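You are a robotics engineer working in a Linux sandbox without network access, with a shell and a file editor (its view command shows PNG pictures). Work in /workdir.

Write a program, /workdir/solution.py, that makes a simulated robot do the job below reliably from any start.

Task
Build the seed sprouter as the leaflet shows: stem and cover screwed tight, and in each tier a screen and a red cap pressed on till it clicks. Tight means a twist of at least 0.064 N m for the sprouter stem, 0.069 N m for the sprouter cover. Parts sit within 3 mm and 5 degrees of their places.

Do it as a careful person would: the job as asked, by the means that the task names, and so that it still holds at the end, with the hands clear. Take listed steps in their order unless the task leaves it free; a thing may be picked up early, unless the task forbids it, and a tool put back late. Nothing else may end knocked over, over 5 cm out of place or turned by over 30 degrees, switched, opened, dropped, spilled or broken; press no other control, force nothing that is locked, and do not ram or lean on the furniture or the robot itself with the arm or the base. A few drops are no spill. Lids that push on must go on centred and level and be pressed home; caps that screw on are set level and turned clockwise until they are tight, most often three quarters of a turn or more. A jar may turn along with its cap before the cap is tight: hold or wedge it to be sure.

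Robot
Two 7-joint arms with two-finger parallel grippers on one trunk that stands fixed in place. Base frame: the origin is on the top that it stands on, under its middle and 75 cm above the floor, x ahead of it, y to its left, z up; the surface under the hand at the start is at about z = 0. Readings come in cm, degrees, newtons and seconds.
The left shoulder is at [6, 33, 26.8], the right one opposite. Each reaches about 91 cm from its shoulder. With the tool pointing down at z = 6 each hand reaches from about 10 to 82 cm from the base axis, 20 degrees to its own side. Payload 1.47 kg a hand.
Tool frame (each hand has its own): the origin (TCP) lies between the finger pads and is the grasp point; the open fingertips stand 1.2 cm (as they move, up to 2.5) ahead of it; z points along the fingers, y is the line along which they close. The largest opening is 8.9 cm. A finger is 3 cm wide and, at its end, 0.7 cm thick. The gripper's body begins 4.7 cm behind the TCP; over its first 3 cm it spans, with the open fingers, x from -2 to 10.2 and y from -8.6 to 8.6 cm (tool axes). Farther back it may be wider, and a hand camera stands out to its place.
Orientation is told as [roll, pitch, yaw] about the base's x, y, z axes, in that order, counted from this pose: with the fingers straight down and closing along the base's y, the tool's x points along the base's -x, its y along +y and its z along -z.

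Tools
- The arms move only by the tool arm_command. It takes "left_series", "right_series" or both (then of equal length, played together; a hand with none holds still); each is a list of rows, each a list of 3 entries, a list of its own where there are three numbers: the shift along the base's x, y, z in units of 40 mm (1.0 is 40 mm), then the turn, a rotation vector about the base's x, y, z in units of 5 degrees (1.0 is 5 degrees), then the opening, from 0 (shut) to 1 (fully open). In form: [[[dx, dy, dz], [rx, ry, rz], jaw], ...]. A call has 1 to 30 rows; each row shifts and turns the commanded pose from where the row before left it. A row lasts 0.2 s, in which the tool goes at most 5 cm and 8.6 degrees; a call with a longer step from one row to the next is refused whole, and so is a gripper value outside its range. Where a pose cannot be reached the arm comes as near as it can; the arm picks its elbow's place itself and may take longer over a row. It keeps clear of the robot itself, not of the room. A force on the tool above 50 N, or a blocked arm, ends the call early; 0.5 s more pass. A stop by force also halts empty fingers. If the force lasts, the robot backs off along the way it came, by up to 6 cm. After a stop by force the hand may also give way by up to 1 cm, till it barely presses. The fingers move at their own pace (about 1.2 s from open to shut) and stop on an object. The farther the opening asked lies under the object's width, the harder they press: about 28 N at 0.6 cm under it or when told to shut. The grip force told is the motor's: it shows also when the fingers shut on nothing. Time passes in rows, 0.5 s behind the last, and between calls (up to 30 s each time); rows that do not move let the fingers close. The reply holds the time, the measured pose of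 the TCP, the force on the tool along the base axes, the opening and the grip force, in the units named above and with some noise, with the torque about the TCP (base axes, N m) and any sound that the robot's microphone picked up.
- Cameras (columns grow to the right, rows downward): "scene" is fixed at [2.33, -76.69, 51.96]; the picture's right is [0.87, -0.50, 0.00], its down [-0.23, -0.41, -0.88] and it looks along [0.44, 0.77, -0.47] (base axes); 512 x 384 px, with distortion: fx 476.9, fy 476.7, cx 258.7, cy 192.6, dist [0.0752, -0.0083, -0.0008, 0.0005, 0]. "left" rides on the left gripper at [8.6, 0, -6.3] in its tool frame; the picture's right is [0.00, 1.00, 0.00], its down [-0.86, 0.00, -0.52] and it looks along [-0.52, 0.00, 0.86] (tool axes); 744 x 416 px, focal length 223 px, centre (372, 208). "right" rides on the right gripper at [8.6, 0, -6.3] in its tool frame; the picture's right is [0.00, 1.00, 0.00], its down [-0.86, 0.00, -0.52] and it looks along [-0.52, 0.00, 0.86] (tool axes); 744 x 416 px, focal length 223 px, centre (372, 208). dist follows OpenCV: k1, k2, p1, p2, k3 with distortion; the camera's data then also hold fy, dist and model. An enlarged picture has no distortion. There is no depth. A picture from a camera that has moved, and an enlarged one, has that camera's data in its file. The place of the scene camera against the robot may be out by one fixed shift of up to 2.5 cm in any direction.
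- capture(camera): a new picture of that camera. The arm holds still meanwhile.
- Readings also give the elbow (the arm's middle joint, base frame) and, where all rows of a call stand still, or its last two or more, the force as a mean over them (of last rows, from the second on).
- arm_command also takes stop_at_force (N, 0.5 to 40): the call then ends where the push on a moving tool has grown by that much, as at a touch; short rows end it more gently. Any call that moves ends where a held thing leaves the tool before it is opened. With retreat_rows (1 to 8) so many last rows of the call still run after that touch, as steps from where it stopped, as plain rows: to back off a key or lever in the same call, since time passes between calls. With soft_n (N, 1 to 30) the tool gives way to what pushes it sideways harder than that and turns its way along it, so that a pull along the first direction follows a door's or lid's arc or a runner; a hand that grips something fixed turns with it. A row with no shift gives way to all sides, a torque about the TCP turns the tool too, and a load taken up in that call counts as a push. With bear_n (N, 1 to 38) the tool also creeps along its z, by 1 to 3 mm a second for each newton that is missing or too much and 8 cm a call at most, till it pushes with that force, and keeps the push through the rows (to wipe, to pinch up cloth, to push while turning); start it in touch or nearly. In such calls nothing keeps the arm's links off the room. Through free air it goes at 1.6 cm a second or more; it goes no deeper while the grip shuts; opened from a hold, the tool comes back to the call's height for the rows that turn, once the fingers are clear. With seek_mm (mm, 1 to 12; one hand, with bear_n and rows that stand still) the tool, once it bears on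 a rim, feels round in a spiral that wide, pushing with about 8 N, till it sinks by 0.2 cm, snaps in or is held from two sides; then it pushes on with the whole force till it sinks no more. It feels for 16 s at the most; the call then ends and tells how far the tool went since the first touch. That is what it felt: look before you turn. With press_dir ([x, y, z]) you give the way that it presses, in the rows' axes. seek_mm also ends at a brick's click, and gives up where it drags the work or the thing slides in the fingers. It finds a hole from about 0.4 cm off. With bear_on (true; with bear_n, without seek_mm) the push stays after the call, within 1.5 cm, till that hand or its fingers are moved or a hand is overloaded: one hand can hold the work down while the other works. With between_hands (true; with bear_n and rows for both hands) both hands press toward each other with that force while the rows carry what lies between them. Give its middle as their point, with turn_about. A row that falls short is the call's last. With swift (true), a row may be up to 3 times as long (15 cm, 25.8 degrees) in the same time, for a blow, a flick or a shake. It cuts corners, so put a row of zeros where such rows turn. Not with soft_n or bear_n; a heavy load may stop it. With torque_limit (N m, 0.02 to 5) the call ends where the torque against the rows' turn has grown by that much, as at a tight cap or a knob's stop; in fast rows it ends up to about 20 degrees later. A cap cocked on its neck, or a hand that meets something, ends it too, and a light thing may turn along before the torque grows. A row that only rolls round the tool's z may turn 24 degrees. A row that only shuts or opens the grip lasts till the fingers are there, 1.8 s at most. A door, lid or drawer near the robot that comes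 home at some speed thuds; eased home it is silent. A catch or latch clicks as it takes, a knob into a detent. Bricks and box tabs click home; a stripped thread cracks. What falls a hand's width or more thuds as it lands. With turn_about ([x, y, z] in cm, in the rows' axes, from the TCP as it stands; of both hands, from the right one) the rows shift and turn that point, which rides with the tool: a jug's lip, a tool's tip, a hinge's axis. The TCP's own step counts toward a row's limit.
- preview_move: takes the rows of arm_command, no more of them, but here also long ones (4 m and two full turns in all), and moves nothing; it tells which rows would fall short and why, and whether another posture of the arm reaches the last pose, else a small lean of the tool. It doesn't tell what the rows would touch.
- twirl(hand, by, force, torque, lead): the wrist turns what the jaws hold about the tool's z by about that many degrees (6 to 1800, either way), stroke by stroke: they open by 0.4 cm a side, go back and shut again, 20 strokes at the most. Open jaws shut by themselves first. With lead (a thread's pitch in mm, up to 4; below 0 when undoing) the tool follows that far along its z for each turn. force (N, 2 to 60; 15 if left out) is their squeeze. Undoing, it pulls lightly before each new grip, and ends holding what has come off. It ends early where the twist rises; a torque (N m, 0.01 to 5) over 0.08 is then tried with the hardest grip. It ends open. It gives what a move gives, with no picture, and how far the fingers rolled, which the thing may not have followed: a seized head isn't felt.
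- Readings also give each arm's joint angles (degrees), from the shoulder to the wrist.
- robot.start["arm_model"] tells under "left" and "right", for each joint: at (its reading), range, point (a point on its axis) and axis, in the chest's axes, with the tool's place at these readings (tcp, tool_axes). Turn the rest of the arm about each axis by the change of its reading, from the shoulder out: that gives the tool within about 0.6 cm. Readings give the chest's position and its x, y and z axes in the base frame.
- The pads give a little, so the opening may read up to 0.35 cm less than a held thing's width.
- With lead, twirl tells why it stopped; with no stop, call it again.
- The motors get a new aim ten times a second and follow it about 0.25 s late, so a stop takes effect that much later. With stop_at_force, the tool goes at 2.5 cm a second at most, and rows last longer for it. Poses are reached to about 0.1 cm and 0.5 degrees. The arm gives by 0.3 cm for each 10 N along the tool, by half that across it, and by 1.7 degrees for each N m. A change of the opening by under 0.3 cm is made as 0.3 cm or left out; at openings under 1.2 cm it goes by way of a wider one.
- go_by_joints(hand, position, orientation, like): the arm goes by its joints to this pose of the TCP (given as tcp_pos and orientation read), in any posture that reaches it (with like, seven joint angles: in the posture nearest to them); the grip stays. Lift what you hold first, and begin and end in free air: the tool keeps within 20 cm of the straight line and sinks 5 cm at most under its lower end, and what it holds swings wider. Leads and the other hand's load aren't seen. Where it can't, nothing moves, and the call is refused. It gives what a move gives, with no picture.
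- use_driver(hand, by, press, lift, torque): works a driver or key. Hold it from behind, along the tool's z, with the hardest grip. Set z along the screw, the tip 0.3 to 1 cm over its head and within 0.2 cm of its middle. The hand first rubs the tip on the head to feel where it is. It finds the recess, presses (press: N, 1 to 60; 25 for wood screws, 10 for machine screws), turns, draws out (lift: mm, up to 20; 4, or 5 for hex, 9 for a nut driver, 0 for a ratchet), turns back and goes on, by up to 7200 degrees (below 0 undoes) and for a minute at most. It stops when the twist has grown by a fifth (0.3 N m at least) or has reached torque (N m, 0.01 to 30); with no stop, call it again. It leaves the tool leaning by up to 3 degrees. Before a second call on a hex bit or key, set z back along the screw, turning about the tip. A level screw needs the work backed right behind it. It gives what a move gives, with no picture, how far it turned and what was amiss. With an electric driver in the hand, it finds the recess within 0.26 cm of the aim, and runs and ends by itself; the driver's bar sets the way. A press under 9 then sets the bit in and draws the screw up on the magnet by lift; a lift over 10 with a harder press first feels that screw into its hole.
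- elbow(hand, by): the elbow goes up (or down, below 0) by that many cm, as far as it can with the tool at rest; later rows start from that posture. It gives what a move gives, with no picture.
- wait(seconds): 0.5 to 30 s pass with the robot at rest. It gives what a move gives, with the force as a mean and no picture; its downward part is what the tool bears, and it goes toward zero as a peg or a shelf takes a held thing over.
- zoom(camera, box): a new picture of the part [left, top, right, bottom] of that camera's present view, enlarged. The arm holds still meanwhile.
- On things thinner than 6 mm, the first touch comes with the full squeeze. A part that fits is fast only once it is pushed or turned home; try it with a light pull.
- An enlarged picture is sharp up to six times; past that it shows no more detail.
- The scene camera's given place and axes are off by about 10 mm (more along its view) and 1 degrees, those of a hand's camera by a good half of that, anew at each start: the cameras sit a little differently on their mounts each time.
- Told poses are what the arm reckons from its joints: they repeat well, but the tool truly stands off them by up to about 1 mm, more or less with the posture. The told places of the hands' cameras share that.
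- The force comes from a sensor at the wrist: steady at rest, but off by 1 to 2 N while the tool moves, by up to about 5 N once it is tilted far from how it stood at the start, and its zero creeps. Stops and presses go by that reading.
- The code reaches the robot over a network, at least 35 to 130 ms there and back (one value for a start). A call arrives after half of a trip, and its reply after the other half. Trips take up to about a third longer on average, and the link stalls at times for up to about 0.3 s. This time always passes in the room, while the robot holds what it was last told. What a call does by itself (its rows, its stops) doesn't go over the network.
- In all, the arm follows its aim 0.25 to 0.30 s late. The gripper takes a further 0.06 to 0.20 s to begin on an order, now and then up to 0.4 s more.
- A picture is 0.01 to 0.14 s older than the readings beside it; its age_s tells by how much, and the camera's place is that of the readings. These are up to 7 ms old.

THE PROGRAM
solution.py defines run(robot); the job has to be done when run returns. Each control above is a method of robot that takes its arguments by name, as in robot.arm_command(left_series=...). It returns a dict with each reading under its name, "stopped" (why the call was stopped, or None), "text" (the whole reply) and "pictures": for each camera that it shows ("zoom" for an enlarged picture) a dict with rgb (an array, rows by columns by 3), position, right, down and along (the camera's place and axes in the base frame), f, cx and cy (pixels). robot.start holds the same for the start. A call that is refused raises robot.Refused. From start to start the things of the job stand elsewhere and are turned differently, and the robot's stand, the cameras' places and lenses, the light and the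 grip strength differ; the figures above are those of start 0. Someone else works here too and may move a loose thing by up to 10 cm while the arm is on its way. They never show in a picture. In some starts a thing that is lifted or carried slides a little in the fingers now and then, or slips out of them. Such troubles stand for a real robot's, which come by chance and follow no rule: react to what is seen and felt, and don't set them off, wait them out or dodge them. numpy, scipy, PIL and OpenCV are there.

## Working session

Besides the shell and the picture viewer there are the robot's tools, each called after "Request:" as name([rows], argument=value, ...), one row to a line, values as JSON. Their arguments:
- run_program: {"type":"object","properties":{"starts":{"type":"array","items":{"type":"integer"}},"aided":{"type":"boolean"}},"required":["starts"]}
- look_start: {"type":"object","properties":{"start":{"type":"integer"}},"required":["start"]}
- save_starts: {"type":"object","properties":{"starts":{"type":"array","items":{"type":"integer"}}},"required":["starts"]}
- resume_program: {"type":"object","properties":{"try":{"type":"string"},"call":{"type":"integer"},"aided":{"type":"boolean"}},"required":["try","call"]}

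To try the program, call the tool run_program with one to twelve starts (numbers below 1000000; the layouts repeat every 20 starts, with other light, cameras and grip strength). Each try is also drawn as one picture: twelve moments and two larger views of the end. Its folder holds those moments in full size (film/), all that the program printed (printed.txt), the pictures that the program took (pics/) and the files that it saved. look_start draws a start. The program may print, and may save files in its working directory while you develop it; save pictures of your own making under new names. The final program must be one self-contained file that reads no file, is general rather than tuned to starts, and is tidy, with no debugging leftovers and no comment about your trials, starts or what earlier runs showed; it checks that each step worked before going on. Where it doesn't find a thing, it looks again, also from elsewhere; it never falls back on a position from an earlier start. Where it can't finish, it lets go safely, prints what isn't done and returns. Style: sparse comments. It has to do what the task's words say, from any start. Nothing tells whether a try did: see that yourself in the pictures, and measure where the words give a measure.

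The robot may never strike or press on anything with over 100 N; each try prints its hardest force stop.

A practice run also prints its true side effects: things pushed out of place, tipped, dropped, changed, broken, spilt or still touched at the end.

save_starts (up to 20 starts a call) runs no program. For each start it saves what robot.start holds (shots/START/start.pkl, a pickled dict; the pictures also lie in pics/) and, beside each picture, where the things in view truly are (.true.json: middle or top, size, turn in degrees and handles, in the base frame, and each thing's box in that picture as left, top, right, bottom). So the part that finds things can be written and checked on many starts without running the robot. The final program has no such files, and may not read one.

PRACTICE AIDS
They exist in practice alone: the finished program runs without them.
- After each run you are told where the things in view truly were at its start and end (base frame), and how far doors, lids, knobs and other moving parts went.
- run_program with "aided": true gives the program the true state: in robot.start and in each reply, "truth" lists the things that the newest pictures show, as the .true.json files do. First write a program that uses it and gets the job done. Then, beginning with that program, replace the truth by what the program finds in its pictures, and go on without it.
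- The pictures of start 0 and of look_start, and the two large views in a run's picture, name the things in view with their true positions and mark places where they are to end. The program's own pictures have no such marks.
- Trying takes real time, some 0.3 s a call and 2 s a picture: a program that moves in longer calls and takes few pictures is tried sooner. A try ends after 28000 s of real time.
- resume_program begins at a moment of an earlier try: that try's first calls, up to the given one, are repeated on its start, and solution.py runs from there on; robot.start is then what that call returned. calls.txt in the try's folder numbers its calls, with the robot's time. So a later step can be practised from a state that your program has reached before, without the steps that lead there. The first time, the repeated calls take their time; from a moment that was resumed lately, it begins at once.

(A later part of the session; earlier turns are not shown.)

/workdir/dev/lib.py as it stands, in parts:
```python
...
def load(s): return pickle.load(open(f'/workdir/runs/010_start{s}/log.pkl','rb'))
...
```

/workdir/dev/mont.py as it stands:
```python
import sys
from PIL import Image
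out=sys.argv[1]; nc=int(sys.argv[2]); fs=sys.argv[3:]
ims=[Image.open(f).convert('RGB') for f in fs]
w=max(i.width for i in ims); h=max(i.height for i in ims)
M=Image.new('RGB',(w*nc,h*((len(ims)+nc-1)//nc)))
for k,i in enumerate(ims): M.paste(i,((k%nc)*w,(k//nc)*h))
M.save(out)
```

```bash
cd /workdir; cat src/c_find.py; cat dev/lib.py
```

```text
SHAPES = {"base": BASE, "stem": STEM, "tier": TIER, "screen": SCREEN, "cap": CAP, "cover": COVER}
BOARD_TOP, BOARD_TRIM = 0.9, 0.8
SPIGOT_RADIUS, SPIGOT_TOP = 3.6, 1.6
CELL = 0.125
AREA = np.stack(np.meshgrid(np.arange(8, 66, CELL), np.arange(-44, 44, CELL), [0.0], indexing="ij"), -1)[:, :, 0]


def redness(rgb):
    r, g, b = np.moveaxis(rgb, -1, 0)
    return (r - g - np.abs(g - b)) / (r + 20)


def greenness(rgb):
    return (rgb[..., 1] - rgb[..., ::2].max(-1)) / (rgb[..., 1] + 20)


def whiteness(rgb):
    return rgb.min(-1) / 255


def circle(r, z, count=24):
    angle = np.arange(count) * 2 * np.pi / count
    return np.c_[r * np.cos(angle), r * np.sin(angle), np.full(count, z)]


def top_view(view, z):
    """The work area at one height, seen from straight above, and where it shows."""
    shown = view.shows(AREA[::4, ::4] + z * UP, 0.2).astype(np.uint8)
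    shown = cv2.resize(cv2.erode(shown, np.ones((3, 3))), AREA.shape[1::-1], interpolation=cv2.INTER_NEAREST)
    return view.colours(AREA + z * UP), shown > 0


def peaks(score, floor, count):
    top = (score >= cv2.dilate(score, np.ones((17, 17)))) & (score > floor)
    return AREA[top][np.argsort(-score[top])[:count]]


class Board:
    """The blue board's rectangle, and the zone behind it where the leaflet leans."""

    def __init__(self, views):
        blue, shown = 0, 1e-3
        for view in views:
            rgb, seen = top_view(view, BOARD_TOP)
            blue = blue + seen * (rgb[..., 2] > 0.85 * rgb[..., :2].max(-1)) * (rgb[..., 0] < rgb[..., 1])
            shown = shown + seen
        blue = blue / shown
        rows = self.longest(blue.mean(1) > 0.3 * blue.mean(1).max())
        columns = self.longest(blue[rows[0]:rows[1] + 1].mean(0) > 0.1)
        self.low = AREA[rows[0], columns[0], :2] - BOARD_TRIM
        self.high = AREA[rows[1], columns[1], :2] + BOARD_TRIM

    @staticmethod
    def longest(flags):
        ends = np.flatnonzero(np.diff(np.r_[0, flags, 0])).reshape(-1, 2)
        return ends[np.diff(ends).argmax()] - [0, 1] if len(ends) else (0, 0)

    def outside(self, points):
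        return np.maximum(self.low - points[..., :2], points[..., :2] - self.high).max(-1)

    def level(self, point):
        return BOARD_TOP * (self.outside(point) < 0)

    def before_leaflet(self, points):
        ahead = (self.high[0] + 2.5 - points[..., 0]) * 0.92 + 0.39 * points[..., 2]
        return np.maximum(np.maximum(ahead, np.abs(points[..., 1]) - 27), points[..., 2] - 28)

    def resting(self, point, radius):
        """Poses that a disc may lie in here: flat, or tipped over the board's near or far edge."""
        poses = [frame(point * [1, 1, 0] + self.level(point) * UP)]
        for over, way in ((self.low[0] - point[0], -1), (point[0] - self.high[0], 1)):
            if -0.7 < over < radius:
                angle = np.arctan2(BOARD_TOP, radius + over)
                poses.append(frame([point[0], point[1], radius * np.sin(angle)], spin([0, way * np.degrees(angle), 0])))
        return poses


def on_table(spot, board):
    return board.before_leaflet(spot) > 0.5 and 11 < spot[0] < 65 and abs(spot[1]) < 42


def ring_scores(view, z, radii):
    """How well a circular edge of each radius fits round each spot of the work area."""
    rgb, shown = top_view(view, z)
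    gx, gy = (cv2.Sobel(rgb, cv2.CV_32F, *order) / 8 for order in ((0, 1), (1, 0)))
    power = (gx ** 2 + gy ** 2).sum(-1)
    damp = shown / (power + 4 * np.median(power) + 0.1)
    cosine, sine = (gx ** 2 - gy ** 2).sum(-1) * damp, 2 * (gx * gy).sum(-1) * damp
    offsets = np.arange(-7, 7.01, CELL)
    plane = offsets[:, None] + 1j * offsets
    for radius in radii:
        ring = np.exp(-0.5 * ((np.abs(plane) - radius) / 0.13) ** 2)
        ring = ring / ring.sum() * np.exp(2j * np.angle(plane))
        yield (cv2.filter2D(cosine.astype(np.float32), -1, ring.real, borderType=cv2.BORDER_CONSTANT)
               + cv2.filter2D(sine.astype(np.float32), -1, ring.imag, borderType=cv2.BORDER_CONSTANT))


def looks_like(view, kind, pose):
    """Whether the colours at this pose are those of the kind of part."""
    def colours(r, z):
        points = apply(pose, circle(r, z))
        return view.colours(points)[view.shows(points)]

    plate, outer = colours(3.8, 0.4), colours(5.7, 3.0)
    if len(plate) < 10:
        return False
    green = np.mean(greenness(plate) > 0.08)
    if kind == "screen":
        return green > 0.6
    if kind == "base":
        return len(outer) > 8 and np.mean((outer[:, 0] > outer[:, 2]) & (whiteness(outer) > 0.4)) > 0.6
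    knob = colours(0.6, 3.1)
    knob = len(knob) > 0 and np.median(greenness(knob)) > 0.08
    return green < 0.3 and knob == (kind == "cover")


def best_fit(views, shape, guesses, spread):
    return max((fit(views, shape, guess, spread) for guess in guesses), key=lambda found: found[1])


def find_discs(view, board):
    screen, cover, floor = ring_scores(view, 0.9, (4.98, 5.6, 5.35))
    base, rim = ring_scores(view, 3.7, (6.5, 5.37))
    scores = {"base": base, "screen": screen, "cover": cover,
              "tier": (rim + cv2.dilate(floor, np.ones((5, 5)))) / 2}
    for kind, score in scores.items():
        for spot in peaks(score, 0.12, 6):
            guesses = board.resting(spot, SHAPES[kind].radius)
            if on_table(spot, board) and looks_like(view, kind, guesses[0]):
                pose, match = best_fit([view], SHAPES[kind], guesses, freedom((0.35, 0.35, 0.3), (1.5, 1.5, 0)))
                yield kind, pose, match


def lying(middle, direction, shape):
    """The pose of a rod that lies with its upper end toward this bearing."""
    return frame(middle, spin(UP * direction) @ spin([0, 90, 0])) @ frame(-UP * shape.height / 2)


def middle_of(pose, shape):
    return apply(pose, UP * shape.height / 2)


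def red_spots(view, z):
    """Middles of red patches of about a cap's size, taken to lie at this height."""
    mask = cv2.morphologyEx((redness(view.smooth) > 0.33).astype(np.uint8), cv2.MORPH_CLOSE, np.ones((3, 3)))
    _, _, stats, middles = cv2.connectedComponentsWithStats(mask)
    for area, pixel in zip(stats[1:, cv2.CC_STAT_AREA], middles[1:]):
        spot = view.on_level(pixel, z)
        if 1.2 < area / view.scale(spot) ** 2 < 6.5:
            yield pixel


def find_caps(view, board):
    for pixel in red_spots(view, 1.2):
        spot = view.on_level(pixel, 0.8 + board.level(view.on_level(pixel, 1.2)))
        if on_table(spot, board) and view.shows(spot + circle(1.2, 0)).all():
            yield "cap", lying(spot, 0, CAP), float(redness(view.colours(spot + circle(0.4, 0))).mean())


def bar_score(white, direction, length):
    """How much whiter a bar of the stem's width is than the ground on either side of it."""
    offsets = np.arange(-5, 5.01, CELL)
    plane = (offsets[:, None] + 1j * offsets) * np.exp(-1j * np.radians(direction))
    means = []
    for side in (0, -1.3, 1.3):
        strip = ((np.abs(plane.real) < length / 2) & (np.abs(plane.imag - side) < 0.3)).astype(np.float32)
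        means.append(cv2.filter2D(white, -1, strip / strip.sum()))
    return means[0] - np.maximum(means[1], means[2])


def find_standing_stem(views, board):
    spots = AREA[::2, ::2]
    scores = []
    for view in views:
        across = np.cross(unit((spots - view.eye[:3, 3]) * [1, 1, 0]), UP)
        score = 0
        for z in np.arange(1.5, 9.6, 1.0):
            middle, left, right = (whiteness(view.colours(spots + z * UP + s * across)) for s in (0, -1.15, 1.15))
            score = score + np.clip(middle - np.maximum(left, right), -0.1, 0.15) / 9
        scores.append(np.where(view.shows(spots) & view.shows(spots + 10 * UP), score, 1))
    score = np.min(scores, axis=0) * ((np.array(scores) < 1).sum(0) > 1) * (board.before_leaflet(spots) > 1)
    score = cv2.GaussianBlur(cv2.resize(score.astype(np.float32), AREA.shape[1::-1]), (0, 0), 1)
    for spot in peaks(score, 0.02, 4):
        guess = frame(spot + board.level(spot) * UP)
        fits = [fit([view], STEM, guess, freedom((0.25, 0.25, 0.1), (0.3, 0.3, 0)))
                for view in views if view.shows(np.array([spot, spot + 10 * UP])).all()]
        if fits:
            yield "stem", max(fits, key=lambda found: found[1])[0], np.mean([match for _, match in fits])


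def find_lying_stem(view, board):
    rgb, shown = top_view(view, 1.3)
    directions = np.arange(0, 180, 7.5)
    scores = np.array([bar_score(whiteness(rgb), direction, 8.5) for direction in directions])
    for spot in peaks(scores.max(0) * shown * (board.before_leaflet(AREA) > 0), 0.06, 3):
        row, column = np.round((spot - AREA[0, 0])[:2] / CELL).astype(int)
        direction = directions[scores[:, row, column].argmax()]
        guesses = [lying(spot + 0.6 * heading(way) + (board.level(spot) + 0.7) * UP, way, STEM)
                   for way in (direction, direction + 180)]
        yield ("stem",) + best_fit([view], STEM, guesses, freedom((0.5, 0.5, 0.3), (2, 2, 3)))


def find_parts(views, board):
    """The poses of all parts that the views show, by kind, the surest first."""
    found = list(find_standing_stem(views, board))
    for view in views:
        found += list(find_discs(view, board)) + list(find_caps(view, board))
    parts = {kind: [] for kind in SHAPES}
    discs = []
    for kind, pose, match in sorted(found, key=lambda item: (item[0] == "stem", -item[2])):
        if kind == "cap":
            new = all(apart(pose, other) > 1.2 for other in parts[kind])
        else:
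            new = match > (0.55 if kind == "stem" else 0.33) and all(apart(pose, other) > 5 for other in discs)
            if new:
                discs.append(pose)
        if new:
            parts[kind].append(pose)
    return parts


def spigot_score(view, tops):
    """High where a small white ring with a dark bore lies."""
    bore, ring = (view.colours(tops[:, None] + circle(r, 0, 12)).mean(-1) for r in (0.09, 0.27))
    return (np.sort(ring, 1)[:, :8].mean(1) - bore.mean(1)) / (ring.mean(1) + 30) * view.shows(tops)


def hole_score(view, middles):
    """High where a round gap lies in the green plate."""
    inner, outer = (view.colours(middles[:, None] + circle(r, 0, 16)) for r in (0.42, 0.64))
    step = np.clip(greenness(outer) - greenness(inner), -0.1, 0.4)
    return step.mean(1) * (np.median(greenness(inner), axis=1) < 0.15) * view.shows(middles)


def find_mark(view, kind, pose, within=180):
    """Turns a tier's or screen's pose so that its x points to the spigot or hole. None if unseen."""
    angles = np.arange(-within, within, 0.5)
    ring = SPIGOT_RADIUS * np.array([heading(angle) for angle in angles])
    scorer, z, floor = (spigot_score, SPIGOT_TOP, 0.15) if kind == "tier" else (hole_score, 0.3, 0.1)
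    score = scorer(view, apply(pose, ring + z * UP))
    if score.max() < floor:
        return None
    best = angles[score.argmax()]
    weight = np.maximum(score - 0.6 * score.max(), 0) * (np.abs(wrap(angles - best)) < 8)
    return turned(pose, best + np.average(wrap(angles - best), weights=weight))


def fit_lying_cap(view, near, board):
    """The pose of the cap that lies nearest to this point, or None."""
    pixels = [p for p in red_spots(view, near[2]) if norm(view.on_level(p, near[2]) - near) < 2.5]
    if not pixels:
        return None
    pixel = min(pixels, key=lambda p: norm(view.on_level(p, near[2]) - near))
    levels = {near[2]} if near[2] > 3 else {0.8 + board.level(near + [side, 0, 0]) for side in (-0.7, 0.7)}
    guesses = [lying(view.on_level(pixel, z), direction, CAP) for z in levels for direction in range(0, 360, 30)]
    pose, match = best_fit([view], CAP, guesses, freedom((0.08, 0.08, 0.05), (0, 0, 9)))
    return pose if match > 0.4 else None


import pickle,sys,glob,time,os
exec(''.join(open(f).read() for f in sorted(glob.glob('/workdir/src/[a-c]_*.py'))))
np.set_printoptions(precision=3,suppress=True,linewidth=170)
STARTS=[0,2,4,6,7,8,9,11,12,13,16,17]
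def load(s): return pickle.load(open(f'/workdir/runs/010_start{s}/log.pkl','rb'))
def mkview(l,mount=CAMERA,off=None):
    p=l['pic']; R=np.array([p['right'],p['down'],p['along']]).T@inv(CAMERA[:3,:3]); R=Rotation.from_matrix(R).as_matrix()
    pos=l['pose'][0] if off is None else p['position']-off-R@CAMERA[:3,3]
    return View(p,frame(pos,R),mount,l.get('w',8.9))
def draw(v,shape,pose,im=None,k=1):
    if im is None: im=cv2.resize(v.rgb.astype(np.uint8)[...,::-1].copy(),None,fx=k,fy=k,interpolation=cv2.INTER_CUBIC)
    e=Edges(v,shape,pose,3)
    if len(e.points):
        for uv,w in zip(e.pixels,e.matched()[1]):
            cv2.circle(im,tuple(int(a) for a in ((uv+.5)*k-.5)*16),int(1.3*16),(255,0,255) if w>.3 else (255,200,0),-1,cv2.LINE_AA,4)
    return im
def mont(ims,nc,out='/tmp/v/a.png'):
    ims=list(ims); h=max(i.shape[0] for i in ims); w=max(i.shape[1] for i in ims)
    M=np.zeros((h*((len(ims)+nc-1)//nc),w*nc,3),np.uint8)
    for k,i in enumerate(ims): M[k//nc*h:k//nc*h+i.shape[0],k%nc*w:k%nc*w+i.shape[1]]=i
    cv2.imwrite(out,M)
def offs(L,h): return np.mean([l['pic']['position']-mkview(l).eye[:3,3] for l in L[:-1] if l['h']==h],0)
def rzfit(items,circ,reach=3,its=4,fix=None):
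    # items: (view,pose,rings); refine one circle (r,z)
    r,z=circ
    for it in range(its):
        A=[];b=[];W=[]
        for v,pose,rings in items:
            e=Edges(v,Shape([(r,z)],rings=rings),pose,reach)
            if not len(e.points): continue
            o,w=e.matched(reach/2 if it<2 else 1); J=e.jacobian(pose[:3,3])[:,:3]@pose[:3,:3]
            rad=unit(apply(inv(pose),e.points)*[1,1,0]); A.append(np.c_[(J*rad).sum(1),J[:,2]]); b.append(o); W.append(w)
        A,b,W=map(np.concatenate,(A,b,W)); reg=np.diag([1e9 if fix=='r' else 1,1e9 if fix=='z' else 1])
        d=np.linalg.solve(A.T*W@A+reg,A.T*W@b); r+=d[0]; z+=d[1]
    return round(float(r),3),round(float(z),3),'share',round(float(W.mean()),2),'n',len(W),'rms',round(float(np.sqrt((W*(b-A@d)**2).sum()/W.sum())),2)
if os.path.exists('/workdir/dev/mounts.pkl'): MOUNT=pickle.load(open('/workdir/dev/mounts.pkl','rb'))
def looks(kind):
    for s in STARTS:
        for l in load(s):
            if l['name'].startswith(kind+'_'): yield s,l,mkview(l,*MOUNT[s,l['h']])
```

```bash
cd /workdir; cat dev/ex2.py; echo ------; cat dev/ex3.py; ls dev runs
```

```text
import numpy as np, pickle
from PIL import Image
from scipy.spatial.transform import Rotation as Rot
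R0=np.diag([-1.,1,-1])
CAM=np.array([8.6,0,-6.3])
SIDE={'left':1,'right':-1}
def rot(ax,a): return Rot.from_euler(ax,a,degrees=True).as_matrix()
def rv2R(v): return Rot.from_rotvec(v,degrees=True).as_matrix()
def R2rv(R): return Rot.from_matrix(R).as_rotvec(degrees=True)
def ori2R(o): return rot('xyz',o)@R0
def R2ori(R): return [float(a) for a in Rot.from_matrix(R@R0).as_euler('xyz',degrees=True)]
def TR(yaw,tilt=0): return rot('z',yaw)@rot('y',tilt)@R0
def wrap(a): return (a+180)%360-180
def swing_twist(R):
    z=-R[:,2]; ax=np.cross([0,0,1],z); n=np.linalg.norm(ax)
    sw=ax/n*np.degrees(np.arctan2(n,z[2])) if n>1e-9 else np.zeros(3)
    T=rv2R(sw).T@R@R0
    return sw,np.degrees(np.arctan2(T[1,0],T[0,0]))
class X:
    def __init__(s,robot):
        s.r=robot; s.last=dict(robot.start); s.log=[]; s.jaw={'left':1.,'right':1.}
    def upd(s,r):
        s.last.update(r); return r
    def pose(s,h): return np.array(s.last[h+'_tcp_pos']),ori2R(s.last[h+'_orientation'])
    def q(s,h): return np.array(s.last[h+'_joint angles'])
    def az(s,h,p,R):
        w=p-R[:,2]*24.7; return np.degrees(np.arctan2(w[1]-33*SIDE[h],w[0]-6))
    def rows(s,h,p,R,jaw,v=4,w=8):
        p0,Ra=s.pose(h); p=np.array(p,float)
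        s0,y0=swing_twist(Ra); s1,y1=swing_twist(R)
        q7=s.q(h)[6]*SIDE[h]
        dy=wrap(y1-y0); daz=s.az(h,p,R)-s.az(h,p0,Ra)
        if abs(q7+dy-daz)>168: dy=wrap(q7+dy-daz)-q7+daz
        n=int(max(np.linalg.norm(p-p0)/v,(abs(dy)+np.linalg.norm(s1-s0))/w))+1
        out=[];Rp=Ra
        for i in range(1,n+1):
            Ri=rv2R(s0+(s1-s0)*i/n)@rot('z',y0+dy*i/n)@R0
            out.append([[float(a) for a in (p-p0)/n/4],[float(a) for a in R2rv(Ri@Rp.T)/5],jaw]); Rp=Ri
        return out
    def move(s,h,p,R=None,jaw=None,v=4,w=8,hold=0,**kw):
        if R is None: R=s.pose(h)[1]
        if jaw is not None: s.jaw[h]=jaw
        rows=s.rows(h,p,R,s.jaw[h],v,w)+[[[0,0,0],[0,0,0],s.jaw[h]]]*hold
        while rows:
            r=s.upd(s.r.arm_command(**{h+'_series':rows[:30]},**kw)); rows=rows[30:]
            if r['stopped']: print('STOP',r['stopped']); break
        return r
    def grip(s,h,w):
        s.jaw[h]=w/8.9
        return s.upd(s.r.arm_command(**{h+'_series':[[[0,0,0],[0,0,0],s.jaw[h]]]}))
    def show(s,h,tag=''):
        L=s.last; print(tag,h,'t',L['time'],L[h+'_tcp_pos'],L[h+'_orientation'],'F',L[h+'_contact_force'],'T',L[h+'_torque'],'w',L[h+'_grip_width'],L[h+'_finger_force'],'q',L[h+'_joint angles'],L.get('stopped'))
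    def canon(s,h,p,yaw):
        a=s.az(h,np.array(p),TR(yaw))
        like=[-SIDE[h]*a,-10,0,110,0,80,SIDE[h]*wrap(yaw+180-a)]
        return s.upd(s.r.go_by_joints(hand=h,position=[float(a) for a in p],orientation=R2ori(TR(yaw)),like=[float(a) for a in like]))
    def look(s,h,P,yaw,tilt,dist,off=0):
        R=TR(yaw,tilt); along=R@rot('y',off)@np.array([-.52,0,.854])
        return s.move(h,np.array(P)-along*dist-R@CAM,R,hold=2)
    def cap(s,c,name):
        r=s.upd(s.r.capture(camera=c)); p=r['pictures'][c]; Image.fromarray(p['rgb']).save(name+'.png')
        s.log.append(dict(name=name,h=c,pic=p,pose=s.pose(c) if c!='scene' else None,truth=r.get('truth'))); return p
    def zoomat(s,c,pic,P,rad,name):
        d=np.array(P)-pic['position']; z=d@pic['along']
        u=pic['cx']+pic['f']*(d@pic['right'])/z; v=pic['cy']+pic['f']*(d@pic['down'])/z; r=max(rad*pic['f']/z,35)
        H,W=pic['rgb'].shape[:2]
        r=s.r.zoom(camera=c,box=[int(b) for b in [max(0,u-r),max(0,v-r),min(W,u+r),min(H,v+r)]]); p=r['pictures']['zoom']; Image.fromarray(p['rgb']).save(name+'.png')
        s.log.append(dict(name=name,h=c,pic=p,pose=s.pose(c) if c!='scene' else None,truth=r.get('truth'))); return p
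    def save(s): pickle.dump(s.log,open('log.pkl','wb'))
------
class Y(X):
    def __init__(s,robot):
        X.__init__(s,robot); s.cmd={h:X.pose(s,h) for h in SIDE}
        s.jaw={h:min(1.,s.last[h+'_grip_width']/8.87) for h in SIDE}
    def sync(s,h): s.cmd[h]=X.pose(s,h)
    def move(s,h,p,R=None,jaw=None,v=4,w=8,hold=0,**kw):
        if R is None: R=s.cmd[h][1]
        if jaw is not None: s.jaw[h]=jaw
        s.pose=lambda hh: s.cmd[hh]
        rows=s.rows(h,p,R,s.jaw[h],v,w)+[[[0,0,0],[0,0,0],s.jaw[h]]]*hold
        del s.pose
        s.cmd[h]=(np.array(p,float),R)
        while rows:
            r=s.upd(s.r.arm_command(**{h+'_series':rows[:30]},**kw)); rows=rows[30:]
            if r['stopped']: print('STOP',r['stopped']); s.sync(h); break
        if kw.get('bear_n') or kw.get('soft_n'): s.sync(h)
        s.extra(r)
        return r
    def extra(s,r):
        for l in r['text'].split('\n'):
            if not l.startswith(('left_','right_','chest','time','left joints','right joints')): print('   >>',l)
    def canon(s,h,p,yaw):
        r=X.canon(s,h,p,yaw); s.cmd[h]=(np.array(p,float),TR(yaw)); return r
    def rel(s,h,d,**kw): return s.move(h,s.cmd[h][0]+np.array(d,float),**kw)
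    def call(s,h,name,**kw):
        r=s.upd(getattr(s.r,name)(**kw)); s.extra(r); s.sync(h); s.show(h,name); return r
dev:
ba.py
ex.py
ex2.py
ex3.py
geo.py
lib.py
mont.py
mounts.pkl

runs:
002_start0
003_start0
004_start0
005_start0
006_start0
007_start0
008_start0
009_start0
010_start0
010_start11
010_start12
010_start13
010_start16
010_start17
010_start2
010_start4
010_start6
010_start7
010_start8
010_start9
011_start0
012_start0
013_start0
```

```bash
cd /workdir; cat solution.py | tail -90; ls runs/013_start0 runs/013_start0/film | head -70; cat runs/013_start0/printed.txt | cut -c1-400 | head -80
```

```text
        s0,y0=swing_twist(Ra); s1,y1=swing_twist(R)
        q7=s.q(h)[6]*SIDE[h]
        dy=wrap(y1-y0); daz=s.az(h,p,R)-s.az(h,p0,Ra)
        if abs(q7+dy-daz)>168: dy=wrap(q7+dy-daz)-q7+daz
        n=int(max(np.linalg.norm(p-p0)/v,(abs(dy)+np.linalg.norm(s1-s0))/w))+1
        out=[];Rp=Ra
        for i in range(1,n+1):
            Ri=rv2R(s0+(s1-s0)*i/n)@rot('z',y0+dy*i/n)@R0
            out.append([[float(a) for a in (p-p0)/n/4],[float(a) for a in R2rv(Ri@Rp.T)/5],jaw]); Rp=Ri
        return out
    def move(s,h,p,R=None,jaw=None,v=4,w=8,hold=0,**kw):
        if R is None: R=s.pose(h)[1]
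        if jaw is not None: s.jaw[h]=jaw
        rows=s.rows(h,p,R,s.jaw[h],v,w)+[[[0,0,0],[0,0,0],s.jaw[h]]]*hold
        while rows:
            r=s.upd(s.r.arm_command(**{h+'_series':rows[:30]},**kw)); rows=rows[30:]
            if r['stopped']: print('STOP',r['stopped']); break
        return r
    def grip(s,h,w):
        s.jaw[h]=w/8.9
        return s.upd(s.r.arm_command(**{h+'_series':[[[0,0,0],[0,0,0],s.jaw[h]]]}))
    def show(s,h,tag=''):
        L=s.last; print(tag,h,'t',L['time'],L[h+'_tcp_pos'],L[h+'_orientation'],'F',L[h+'_contact_force'],'T',L[h+'_torque'],'w',L[h+'_grip_width'],L[h+'_finger_force'],'q',L[h+'_joint angles'],L.get('stopped'))
    def canon(s,h,p,yaw):
        a=s.az(h,np.array(p),TR(yaw))
        like=[-SIDE[h]*a,-10,0,110,0,80,SIDE[h]*wrap(yaw+180-a)]
        return s.upd(s.r.go_by_joints(hand=h,position=[float(a) for a in p],orientation=R2ori(TR(yaw)),like=[float(a) for a in like]))
    def look(s,h,P,yaw,tilt,dist,off=0):
        R=TR(yaw,tilt); along=R@rot('y',off)@np.array([-.52,0,.854])
        return s.move(h,np.array(P)-along*dist-R@CAM,R,hold=2)
    def cap(s,c,name):
        r=s.upd(s.r.capture(camera=c)); p=r['pictures'][c]; Image.fromarray(p['rgb']).save(name+'.png')
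        s.log.append(dict(name=name,h=c,pic=p,pose=s.pose(c) if c!='scene' else None,truth=r.get('truth'))); return p
    def zoomat(s,c,pic,P,rad,name):
        d=np.array(P)-pic['position']; z=d@pic['along']
        u=pic['cx']+pic['f']*(d@pic['right'])/z; v=pic['cy']+pic['f']*(d@pic['down'])/z; r=max(rad*pic['f']/z,35)
        H,W=pic['rgb'].shape[:2]
        r=s.r.zoom(camera=c,box=[int(b) for b in [max(0,u-r),max(0,v-r),min(W,u+r),min(H,v+r)]]); p=r['pictures']['zoom']; Image.fromarray(p['rgb']).save(name+'.png')
        s.log.append(dict(name=name,h=c,pic=p,pose=s.pose(c) if c!='scene' else None,truth=r.get('truth'))); return p
    def save(s): pickle.dump(s.log,open('log.pkl','wb'))
class Y(X):
    def __init__(s,robot):
        X.__init__(s,robot); s.cmd={h:X.pose(s,h) for h in SIDE}
        s.jaw={h:min(1.,s.last[h+'_grip_width']/8.87) for h in SIDE}
    def sync(s,h): s.cmd[h]=X.pose(s,h)
    def move(s,h,p,R=None,jaw=None,v=4,w=8,hold=0,**kw):
        if R is None: R=s.cmd[h][1]
        if jaw is not None: s.jaw[h]=jaw
        s.pose=lambda hh: s.cmd[hh]
        rows=s.rows(h,p,R,s.jaw[h],v,w)+[[[0,0,0],[0,0,0],s.jaw[h]]]*hold
        del s.pose
        s.cmd[h]=(np.array(p,float),R)
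        while rows:
            r=s.upd(s.r.arm_command(**{h+'_series':rows[:30]},**kw)); rows=rows[30:]
            if r['stopped']: print('STOP',r['stopped']); s.sync(h); break
        if kw.get('bear_n') or kw.get('soft_n'): s.sync(h)
        s.extra(r)
        return r
    def extra(s,r):
        for l in r['text'].split('\n'):
            if not l.startswith(('left_','right_','chest','time','left joints','right joints')): print('   >>',l)
    def canon(s,h,p,yaw):
        r=X.canon(s,h,p,yaw); s.cmd[h]=(np.array(p,float),TR(yaw)); return r
    def rel(s,h,d,**kw): return s.move(h,s.cmd[h][0]+np.array(d,float),**kw)
    def call(s,h,name,**kw):
        r=s.upd(getattr(s.r,name)(**kw)); s.extra(r); s.sync(h); s.show(h,name); return r
def run(robot):
    x=Y(robot); h='left'; x.jaw[h]=0
    def snap(n,P,r=6,h='left'):
        p=x.cap(h,n); x.zoomat(h,p,P,r,n+'z'); o={}
        for t in x.log[-2]['truth'] or []:
            if np.linalg.norm(np.array(t['centre'])[:2]-np.array(P)[:2])<7: print('   T',t['name'],t['centre'],t['yaw'],t['tilt']); o[t['name'].split()[-1]]=t
        return o
    def sh(t,h='left'):
        L=x.last; print(t,L['time'],L[h+'_tcp_pos'],L[h+'_contact_force'],L[h+'_torque'],L[h+'_grip_width'],L[h+'_finger_force'])
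    T=snap('a',[31,0,15]); t=T['tier']; a=np.radians(t['yaw']-90)
    S=np.array(t['centre'])+3.6*np.array([np.cos(a),np.sin(a),0]); d=x.cmd[h][0]-T['cap']['centre']
    x.move(h,np.r_[S[:2],3.9+1.6+1.3]+d,hold=2); sh('above'); snap('b',[31.4,0,6],3)
    for i in range(14):
        x.rel(h,[0,0,-.12],hold=1); sh(i)
        if x.last[h+'_contact_force'][2]>35: break
    snap('c',[31.4,0,6],3)
    x.grip(h,2.4); x.rel(h,[0,0,12],v=2); snap('d',[31.4,0,6],3)
    x.rel(h,[0,0,5]); x.canon(h,[32.5,15.5,25],180)
    x.move(h,[32.5,15.5,.9+1.5+2.5+3],jaw=4.4/8.9); x.rel(h,[0,0,-3],v=.5,stop_at_force=5); x.grip(h,0); sh('grip')
    x.rel(h,[0,0,14],v=2); x.move(h,[35,0,14.5+4],hold=2); T=snap('e',[35,0,15])
    x.rel(h,(np.array(T['stem']['centre'])-T['cover']['centre'])*[1,1,0],hold=1)
    x.rel(h,[0,0,-2],v=.3,stop_at_force=4); sh('set'); snap('f',[35,0,15])
    x.call(h,'twirl',hand=h,by=1800,lead=1.0,torque=.11); snap('g',[35,0,15])
    x.save()
runs/013_start0:
a.png
az.png
b.png
bz.png
c.png
calls.txt
cz.png
d.png
dz.png
e.png
ez.png
f.png
film
film.png
fz.png
g.png
gz.png
log.pkl
pics
printed.txt
solution.py

runs/013_start0/film:
00_135s.png
01_143s.png
02_152s.png
03_162s.png
04_171s.png
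05_181s.png
06_181s.png
07_191s.png
08_203s.png
09_215s.png
10_280s.png
11_280s.png
   T sprouter tier [35.0, 0.1, 5.4] -95.0 0
   T sprouter stem [35.0, 0.0, 9.0] -77.0 0
   T siphon cap [29.8, 0.0, 19.4] 8.0 0
   T sprouter base [35.0, 0.0, 3.0] -90.0 0
above 179.4 [31.59, 0.39, 9.44] [0.2, 0.0, 1.3] [0.01, -0.04, -0.01] 1.57 27.5
   T sprouter tier [35.0, 0.0, 5.4] -95.0 0
   T sprouter stem [35.0, 0.0, 9.0] -77.0 0
   T siphon cap [31.3, 0.4, 6.8] 8.0 0
   T sprouter base [35.0, 0.0, 3.0] -90.0 0
0 180.9 [31.57, 0.39, 9.43] [-0.4, 0.4, 2.8] [0.06, 0.01, -0.01] 1.57 28.2
1 181.8 [31.57, 0.38, 9.41] [-1.7, 1.8, 7.0] [0.17, 0.09, -0.02] 1.57 27.5
2 182.8 [31.6, 0.34, 9.39] [-1.9, 1.8, 8.6] [0.2, 0.1, -0.02] 1.57 28.0
3 183.9 [31.61, 0.35, 9.34] [-2.3, 2.9, 10.6] [0.21, 0.18, -0.02] 1.57 27.8
4 184.8 [31.61, 0.34, 9.33] [-3.4, 2.1, 11.4] [0.2, 0.24, 0.0] 1.57 28.1
5 185.8 [31.63, 0.33, 9.31] [-4.0, 2.7, 13.2] [0.22, 0.22, 0.0] 1.57 28.2
6 186.8 [31.62, 0.42, 8.54] [1.6, -1.2, 1.2] [-0.03, -0.03, -0.01] 1.57 27.6
7 187.8 [31.64, 0.42, 8.45] [0.4, -0.5, 1.0] [0.01, -0.06, -0.01] 1.57 28.0
8 188.8 [31.63, 0.4, 8.32] [0.6, -0.4, 0.8] [0.0, 0.0, -0.01] 1.57 28.0
9 189.8 [31.64, 0.39, 8.27] [0.4, -0.4, 1.9] [0.01, 0.01, 0.0] 1.57 27.7
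10 190.8 [31.69, 0.39, 8.27] [-0.5, 0.1, 4.8] [0.08, 0.0, -0.01] 1.57 27.7
11 191.8 [31.68, 0.36, 8.27] [-0.2, 0.1, 6.4] [0.07, -0.02, 0.0] 1.57 27.6
12 192.8 [31.68, 0.35, 8.26] [-0.9, 1.6, 9.1] [0.1, 0.0, -0.01] 1.57 28.2
13 193.7 [31.68, 0.34, 8.26] [-1.2, 2.4, 11.1] [0.15, 0.08, -0.01] 1.57 27.8
   T sprouter tier [35.0, 0.0, 5.4] -95.0 0
   T sprouter stem [35.0, 0.0, 9.0] -77.0 0
   T siphon cap [31.4, 0.3, 5.6] 8.0 0
   T sprouter base [35.0, 0.0, 3.0] -90.0 0
   T sprouter tier [34.7, 0.2, 5.4] -99.0 0
   T sprouter stem [34.7, 0.2, 9.0] -77.0 0
   T siphon cap [31.2, 0.7, 5.7] 7.0 0
   T sprouter base [34.7, 0.2, 3.0] -90.0 0
grip 208.3 [32.51, 15.48, 4.9] [-0.2, 0.0, 0.5] [-0.02, -0.03, -0.01] 3.01 27.4
   T sprouter tier [34.7, 0.2, 5.4] -99.0 0
   T sprouter stem [34.7, 0.2, 9.0] -77.0 0
   T siphon cap [31.2, 0.7, 5.7] 7.0 0
   T sprouter cover [34.9, 0.0, 16.0] -90.0 0
   T sprouter base [34.7, 0.2, 3.0] -90.0 0
   T sprouter work board [40.0, 0.0, 1.1] -90.0 0
STOP stopped in row 5 (left hand): the force on the tool changed by as much as was asked; the commanded pose now lies on the row's line, as far along as the tool got
   >> stopped in row 5 (left hand): the force on the tool changed by as much as was asked; the commanded pose now lies on the row's line, as far along as the tool got
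set 215.2 [34.69, 0.18, 17.57] [-0.8, 0.2, 1.1] [-0.05, -0.03, -0.01] 3.01 28.1
   T sprouter tier [34.7, 0.2, 5.4] -99.0 0
   T sprouter stem [34.7, 0.2, 9.0] -77.0 0
   T siphon cap [31.2, 0.7, 5.7] 7.0 0
   T sprouter cover [34.7, 0.2, 15.1] -90.0 0
   T sprouter base [34.7, 0.2, 3.0] -90.0 0
   T sprouter work board [40.0, 0.0, 1.1] -90.0 0
   >> fingers rolled: 1100.0
   >> strokes: 7
twirl left t 280.0 [34.7, 0.15, 17.26] [0.4, -0.8, -20.3] F [0.3, -0.3, 0.5] T [0.03, 0.04, -0.01] w 4.48 0.1 q [24.3, -3.1, 24.7, 129.9, 0.8, 52.4, -151.8] None
   T sprouter tier [34.7, 0.2, 5.4] -99.0 0
   T sprouter stem [34.7, 0.2, 9.0] -77.0 0
   T siphon cap [31.2, 0.7, 5.7] 7.0 0
   T sprouter cover [34.7, 0.2, 14.8] -110.0 0
   T sprouter base [34.7, 0.2, 3.0] -90.0 0
   T sprouter work board [40.0, 0.0, 1.1] -90.0 0
```

View /workdir/start0/pics/000_scene.png

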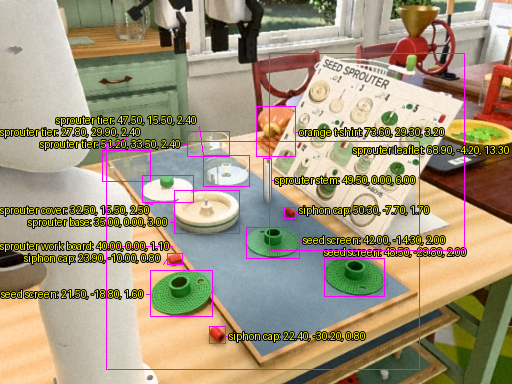

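```bash
cd /workdir; ls runs/012_start0 runs/011_start0 runs/009_start0 runs/008_start0 runs/007_start0| tr '\n' ' '; mkdir -p /tmp/v; python3 dev/mont.py /tmp/v/a.png 2 runs/013_start0/b.png runs/013_start0/bz.png runs/013_start0/e.png runs/013_start0/ez.png; sed -n '/^def run/,$p' runs/012_start0/solution.py; sed -n '/^def run/,$p' runs/011_start0/solution.py
```

```text
runs/007_start0: calls.txt film film.png pics printed.txt solution.py  runs/008_start0: c0.png c0z.png c1.png c1z.png calls.txt film film.png h1.png h1z.png h2.png h2z.png h3.png h3z.png log.pkl pics printed.txt s1.png s1z.png s2.png s2z.png s3.png s3z.png s4.png s4z.png solution.py t1.png t1z.png t2.png t2z.png t3.png t3z.png t4.png t4z.png  runs/009_start0: a.png az.png b0.png b0z.png b1.png b1z.png b2.png b2z.png calls.txt film film.png log.pkl pics printed.txt solution.py  runs/011_start0: calls.txt film film.png log.pkl pics printed.txt s0.png s0z.png s1.png s1z.png s2.png s2z.png solution.py t0.png t0z.png t1.png t1z.png t2.png t2z.png  runs/012_start0: c0.png c0z.png c1.png c1z.png calls.txt film film.png h1.png h1z.png h2.png h2z.png h3.png h3z.png h4.png h4z.png h5.png h5z.png h6.png h6z.png log.pkl p0.png p0z.png pics printed.txt solution.py def run(robot):
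    x=Y(robot); h='right'; o=np.array([.1,0,.06]); B=np.array([35,0,0.])
    def tcp(P,R,dx=.3): return np.array(P)-R@[dx,0,2.5]
    def snap(n,P,r=6,h='right'):
        p=x.cap(h,n); x.zoomat(h,p,P,r,n+'z')
        for t in x.log[-2]['truth'] or []:
            if np.linalg.norm(np.array(t['centre'])[:2]-np.array(P)[:2])<3: print('   T',t['name'],t['centre'],t['yaw'],t['tilt'])
    def sh(t,h='right'):
        L=x.last; print(t,L['time'],L[h+'_tcp_pos'],L[h+'_contact_force'],L[h+'_torque'],L[h+'_grip_width'],L[h+'_finger_force'])
    x.rel(h,[0,0,6])
    R=TR(-86,0)
    c=o+[50.2,-7.7,1.7]
    x.canon(h,[46,-8,24],-86)
    x.move(h,tcp(c+[0,0,3],R,-1.6),jaw=2.8/8.9,hold=1); snap('c0',c,3)
    x.move(h,tcp(c+[0,0,-.6],R,-1.6),v=.5,stop_at_force=5); sh('down')
    x.grip(h,0); sh('grip'); x.rel(h,[0,0,3],v=1.5); snap('c1',c+[0,0,3],3)
    x.rel(h,[0,0,17])
    Rg=TR(90,-45); Rt=TR(-90,-45); H=np.array([38,-5,24.])
    x.canon(h,[38,-10,26],90)
    x.move(h,H-Rg@[-1.6,0,1.9],Rg,hold=2); x.show(h,'giver')
    x.canon('left',[38,15,35],-90)
    x.move('left',H-Rt@[.3,0,2.5+3],Rt,jaw=3/8.9,hold=2); x.show('left','taker'); snap('h1',H,3,'left'); snap('h2',H,3)
    x.move('left',H-Rt@[.3,0,2.5+.1],Rt,v=.5,stop_at_force=4,hold=1); sh('taker','left'); snap('h3',H,3,'left')
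    x.grip('left',0); sh('closed','left'); sh('closed'); snap('h4',H,3,'left')
    x.grip(h,3); sh('opened','left'); sh('opened'); snap('h5',H,3,'left')
    x.rel(h,-Rg[:,2]*5); x.rel(h,[0,-15,0]); snap('h6',H,3,'left')
    h='left'
    x.move(h,[30,0,25],TR(-90,0)); x.canon(h,[30,0,22],0); x.show(h)
    snap('p0',[30.3,0,19.4],3,h)
    x.save()
def run(robot):
    x=Y(robot); h='right'; o=np.array([.1,0,.06]); B=np.array([35,0,0.])
    def tcp(P,R,dx=.3): return np.array(P)-R@[dx,0,2.5]
    def snap(n,P,r=6,h='right'):
        p=x.cap(h,n); x.zoomat(h,p,P,r,n+'z')
        for t in x.log[-2]['truth'] or []:
            if np.linalg.norm(np.array(t['centre'])[:2]-np.array(P)[:2])<5: print('   T',t['name'],t['centre'],t['yaw'],t['tilt'])
    def sh(t,h='right'):
        L=x.last; print(t,L['time'],L[h+'_tcp_pos'],L[h+'_contact_force'],L[h+'_torque'],L[h+'_grip_width'],L[h+'_finger_force'])
    x.move(h,[35.1,0,11.9],jaw=.4); x.rel(h,[0,0,12])
    x.canon(h,[42,10,25],180)
    R=TR(180,22)
    def put(P,yawp,z0,zt,tip,wopen,Ryaw,name):
        Rp=TR(yawp,22)
        x.move(h,tcp(o+[P[0],P[1],19],Rp),Rp,jaw=wopen/8.9)
        x.move(h,tcp(o+[P[0],P[1],6],Rp),hold=1)
        x.move(h,tcp(o+[P[0],P[1],z0+tip],Rp),v=.5,stop_at_force=5)
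        x.grip(h,0); sh('grip')
        x.rel(h,[0,0,16-z0],v=2); sh('up')
        Rq=TR(Ryaw,22)
        x.move(h,tcp(o+B+[0,0,15+tip],Rq),Rq,hold=2,v=3); sh('over'); snap(name+'0',B+[0,0,15])
        r=x.move(h,tcp(o+B+[0,0,zt+tip-.3],Rq),v=.5,stop_at_force=4); sh('down'); snap(name+'1',B+[0,0,zt+1.5])
        x.grip(h,wopen); sh('open')
        x.move(h,tcp(o+B+[0,0,16],Rq),v=2,hold=1); sh('out'); snap(name+'2',B+[0,0,zt+1.5])
    put([47.5,15.5],180,.9,3.9,1.4,3.6,180,'t')
    put([42,-14.3],135,.9,4.2,1.2,4.4,135+88,'s')
    x.save()
```

View /tmp/v/a.png

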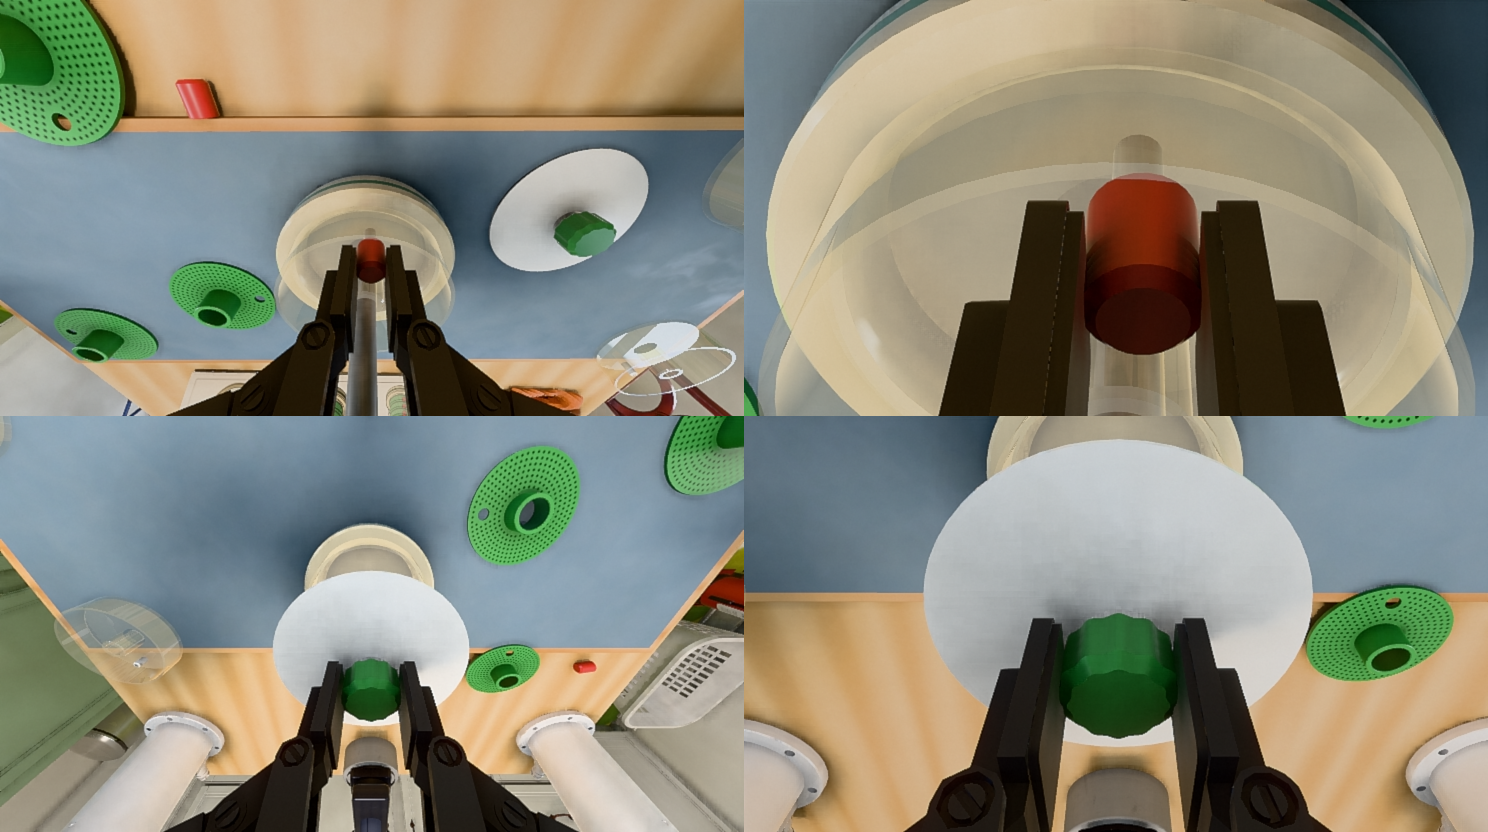

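```bash
cd /workdir; df -h . | tail -1; du -sh runs; python3 - <<'E'
import pickle
for s in (0,5,13):
    d=pickle.load(open(f'shots/{s}/start.pkl','rb'))
    if s==0: print(list(d)); print(d['text'][:1500]); print(d['arm_model']['left'])
    print({k:(v['f'],v['rgb'].shape,v['cx'],v['cy']) for k,v in d['pictures'].items()})
E
ls runs/013_start0/pics | head; cat runs/013_start0/pics/$(ls runs/013_start0/pics | grep json | sed -n 5p); head -5 runs/013_start0/calls.txt | cut -c1-200; python3 dev/mont.py /tmp/v/a.png 2 runs/012_start0/film/04* runs/012_start0/film/07* runs/012_start0/h1.png runs/012_start0/h1z.png
```

```text
/dev/vda        252G  2.5G   79G   3% /
991M	runs
['stopped', 'text', 'time', 'left_tcp_pos', 'left_orientation', 'left_contact_force', 'left_torque', 'left_grip_width', 'left_finger_force', 'left_joint angles', 'left_elbow', 'right_tcp_pos', 'right_orientation', 'right_contact_force', 'right_torque', 'right_grip_width', 'right_finger_force', 'right_joint angles', 'right_elbow', 'chest position', 'chest axes', 'pictures', 'arm_model']
time: 0.0
left_tcp_pos: [47.86, 45.66, 26.21]
left_orientation: [0.0, -0.1, 0.0]
left_contact_force: [0.0, 0.0, 0.0]
left_torque: [0.0, 0.0, 0.0]
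left_grip_width: 8.87
left_finger_force: 0.2
left_joint angles: [-90.8, -20.8, 65.7, 118.7, 20.0, 71.3, 146.8]
left_elbow: [10.89, 24.69, 55.02]
right_tcp_pos: [38.86, -5.21, 35.13]
right_orientation: [0.0, -0.1, -0.1]
right_contact_force: [0.0, 0.0, 0.0]
right_torque: [0.0, 0.0, 0.0]
right_grip_width: 8.87
right_finger_force: 0.0
right_joint angles: [36.8, -9.3, 3.1, 106.8, 0.5, 82.5, -140.1]
right_elbow: [6.21, -32.5, 56.59]
chest position: [-0.0, -0.01, 26.82]
chest axes: [[1.0, -0.0002, 0.0], [0.0002, 1.0, 0.0], [0.0, 0.0, 1.0]]
{'at': [-90.79, -20.77, 65.72, 118.65, 19.98, 71.26, 146.83], 'range': [[-175.0, 175.0], [-116.0, 118.0], [-175.0, 175.0], [-3.0, 181.0], [-175.0, 175.0], [-95.0, 178.0], [-175.0, 175.0]], 'point': [[6.0, 33.0, 0.0], [6.0, 33.0, 0.0], [6.14, 22.61, 27.4], [10.9, 24.69, 28.16], [41.46, 41.51, 24.09], [41.46, 41.51, 24.09], [47.83, 45.67, 14.4]], 'axis': [[0.0, 0.0, -1.0], [-0.9999, -0.0137, 0.0], [-0.0049, 0.3547, -0.935], [-0.4228, 0.8466, 0.3233], [-0.7929, -0.5183, 0.3204], [-0.5473, 0.8369, -0.0004], [-0.001, -0.0002, 1.0]], 'slides': [False, False, False, False, False, False, False], 'tcp': [47.84, 45.67, -0.58], 'tool_axes': [[-1.0, -0.0003, -0.001], [-0.0003, 1.0, 0.0002], [0.001, 0.0002, -1.0]]}
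{'scene': (476.9, (384, 512, 3), 258.7, 192.6), 'right': (222.8, (416, 744, 3), 372.0, 208.0), 'left': (222.8, (416, 744, 3), 372.0, 208.0)}
{'scene': (503.0, (384, 512, 3), 258.7, 192.6), 'right': (222.8, (416, 744, 3), 372.0, 208.0), 'left': (222.8, (416, 744, 3), 372.0, 208.0)}
{'scene': (459.6, (384, 512, 3), 258.7, 192.6), 'right': (222.8, (416, 744, 3), 372.0, 208.0), 'left': (222.8, (416, 744, 3), 372.0, 208.0)}
108_zoom.json
108_zoom.png
109_left.json
109_left.png
110_zoom.json
110_zoom.png
112_left.json
112_left.png
113_zoom.json
113_zoom.png
{"position": [22.92, 0.4, 15.72], "right": [0.0021, 1.0, 0.001], "down": [0.8562, -0.0023, 0.5167], "along": [0.5167, -0.0002, -0.8562], "f": 882.6, "cx": 401.7, "cy": 55.5, "age_s": 0.049}1 2.8 s go_by_joints
2 5.3 s go_by_joints
3 6.9 s arm_command
4 8.5 s arm_command
5 8.5 s capture
```

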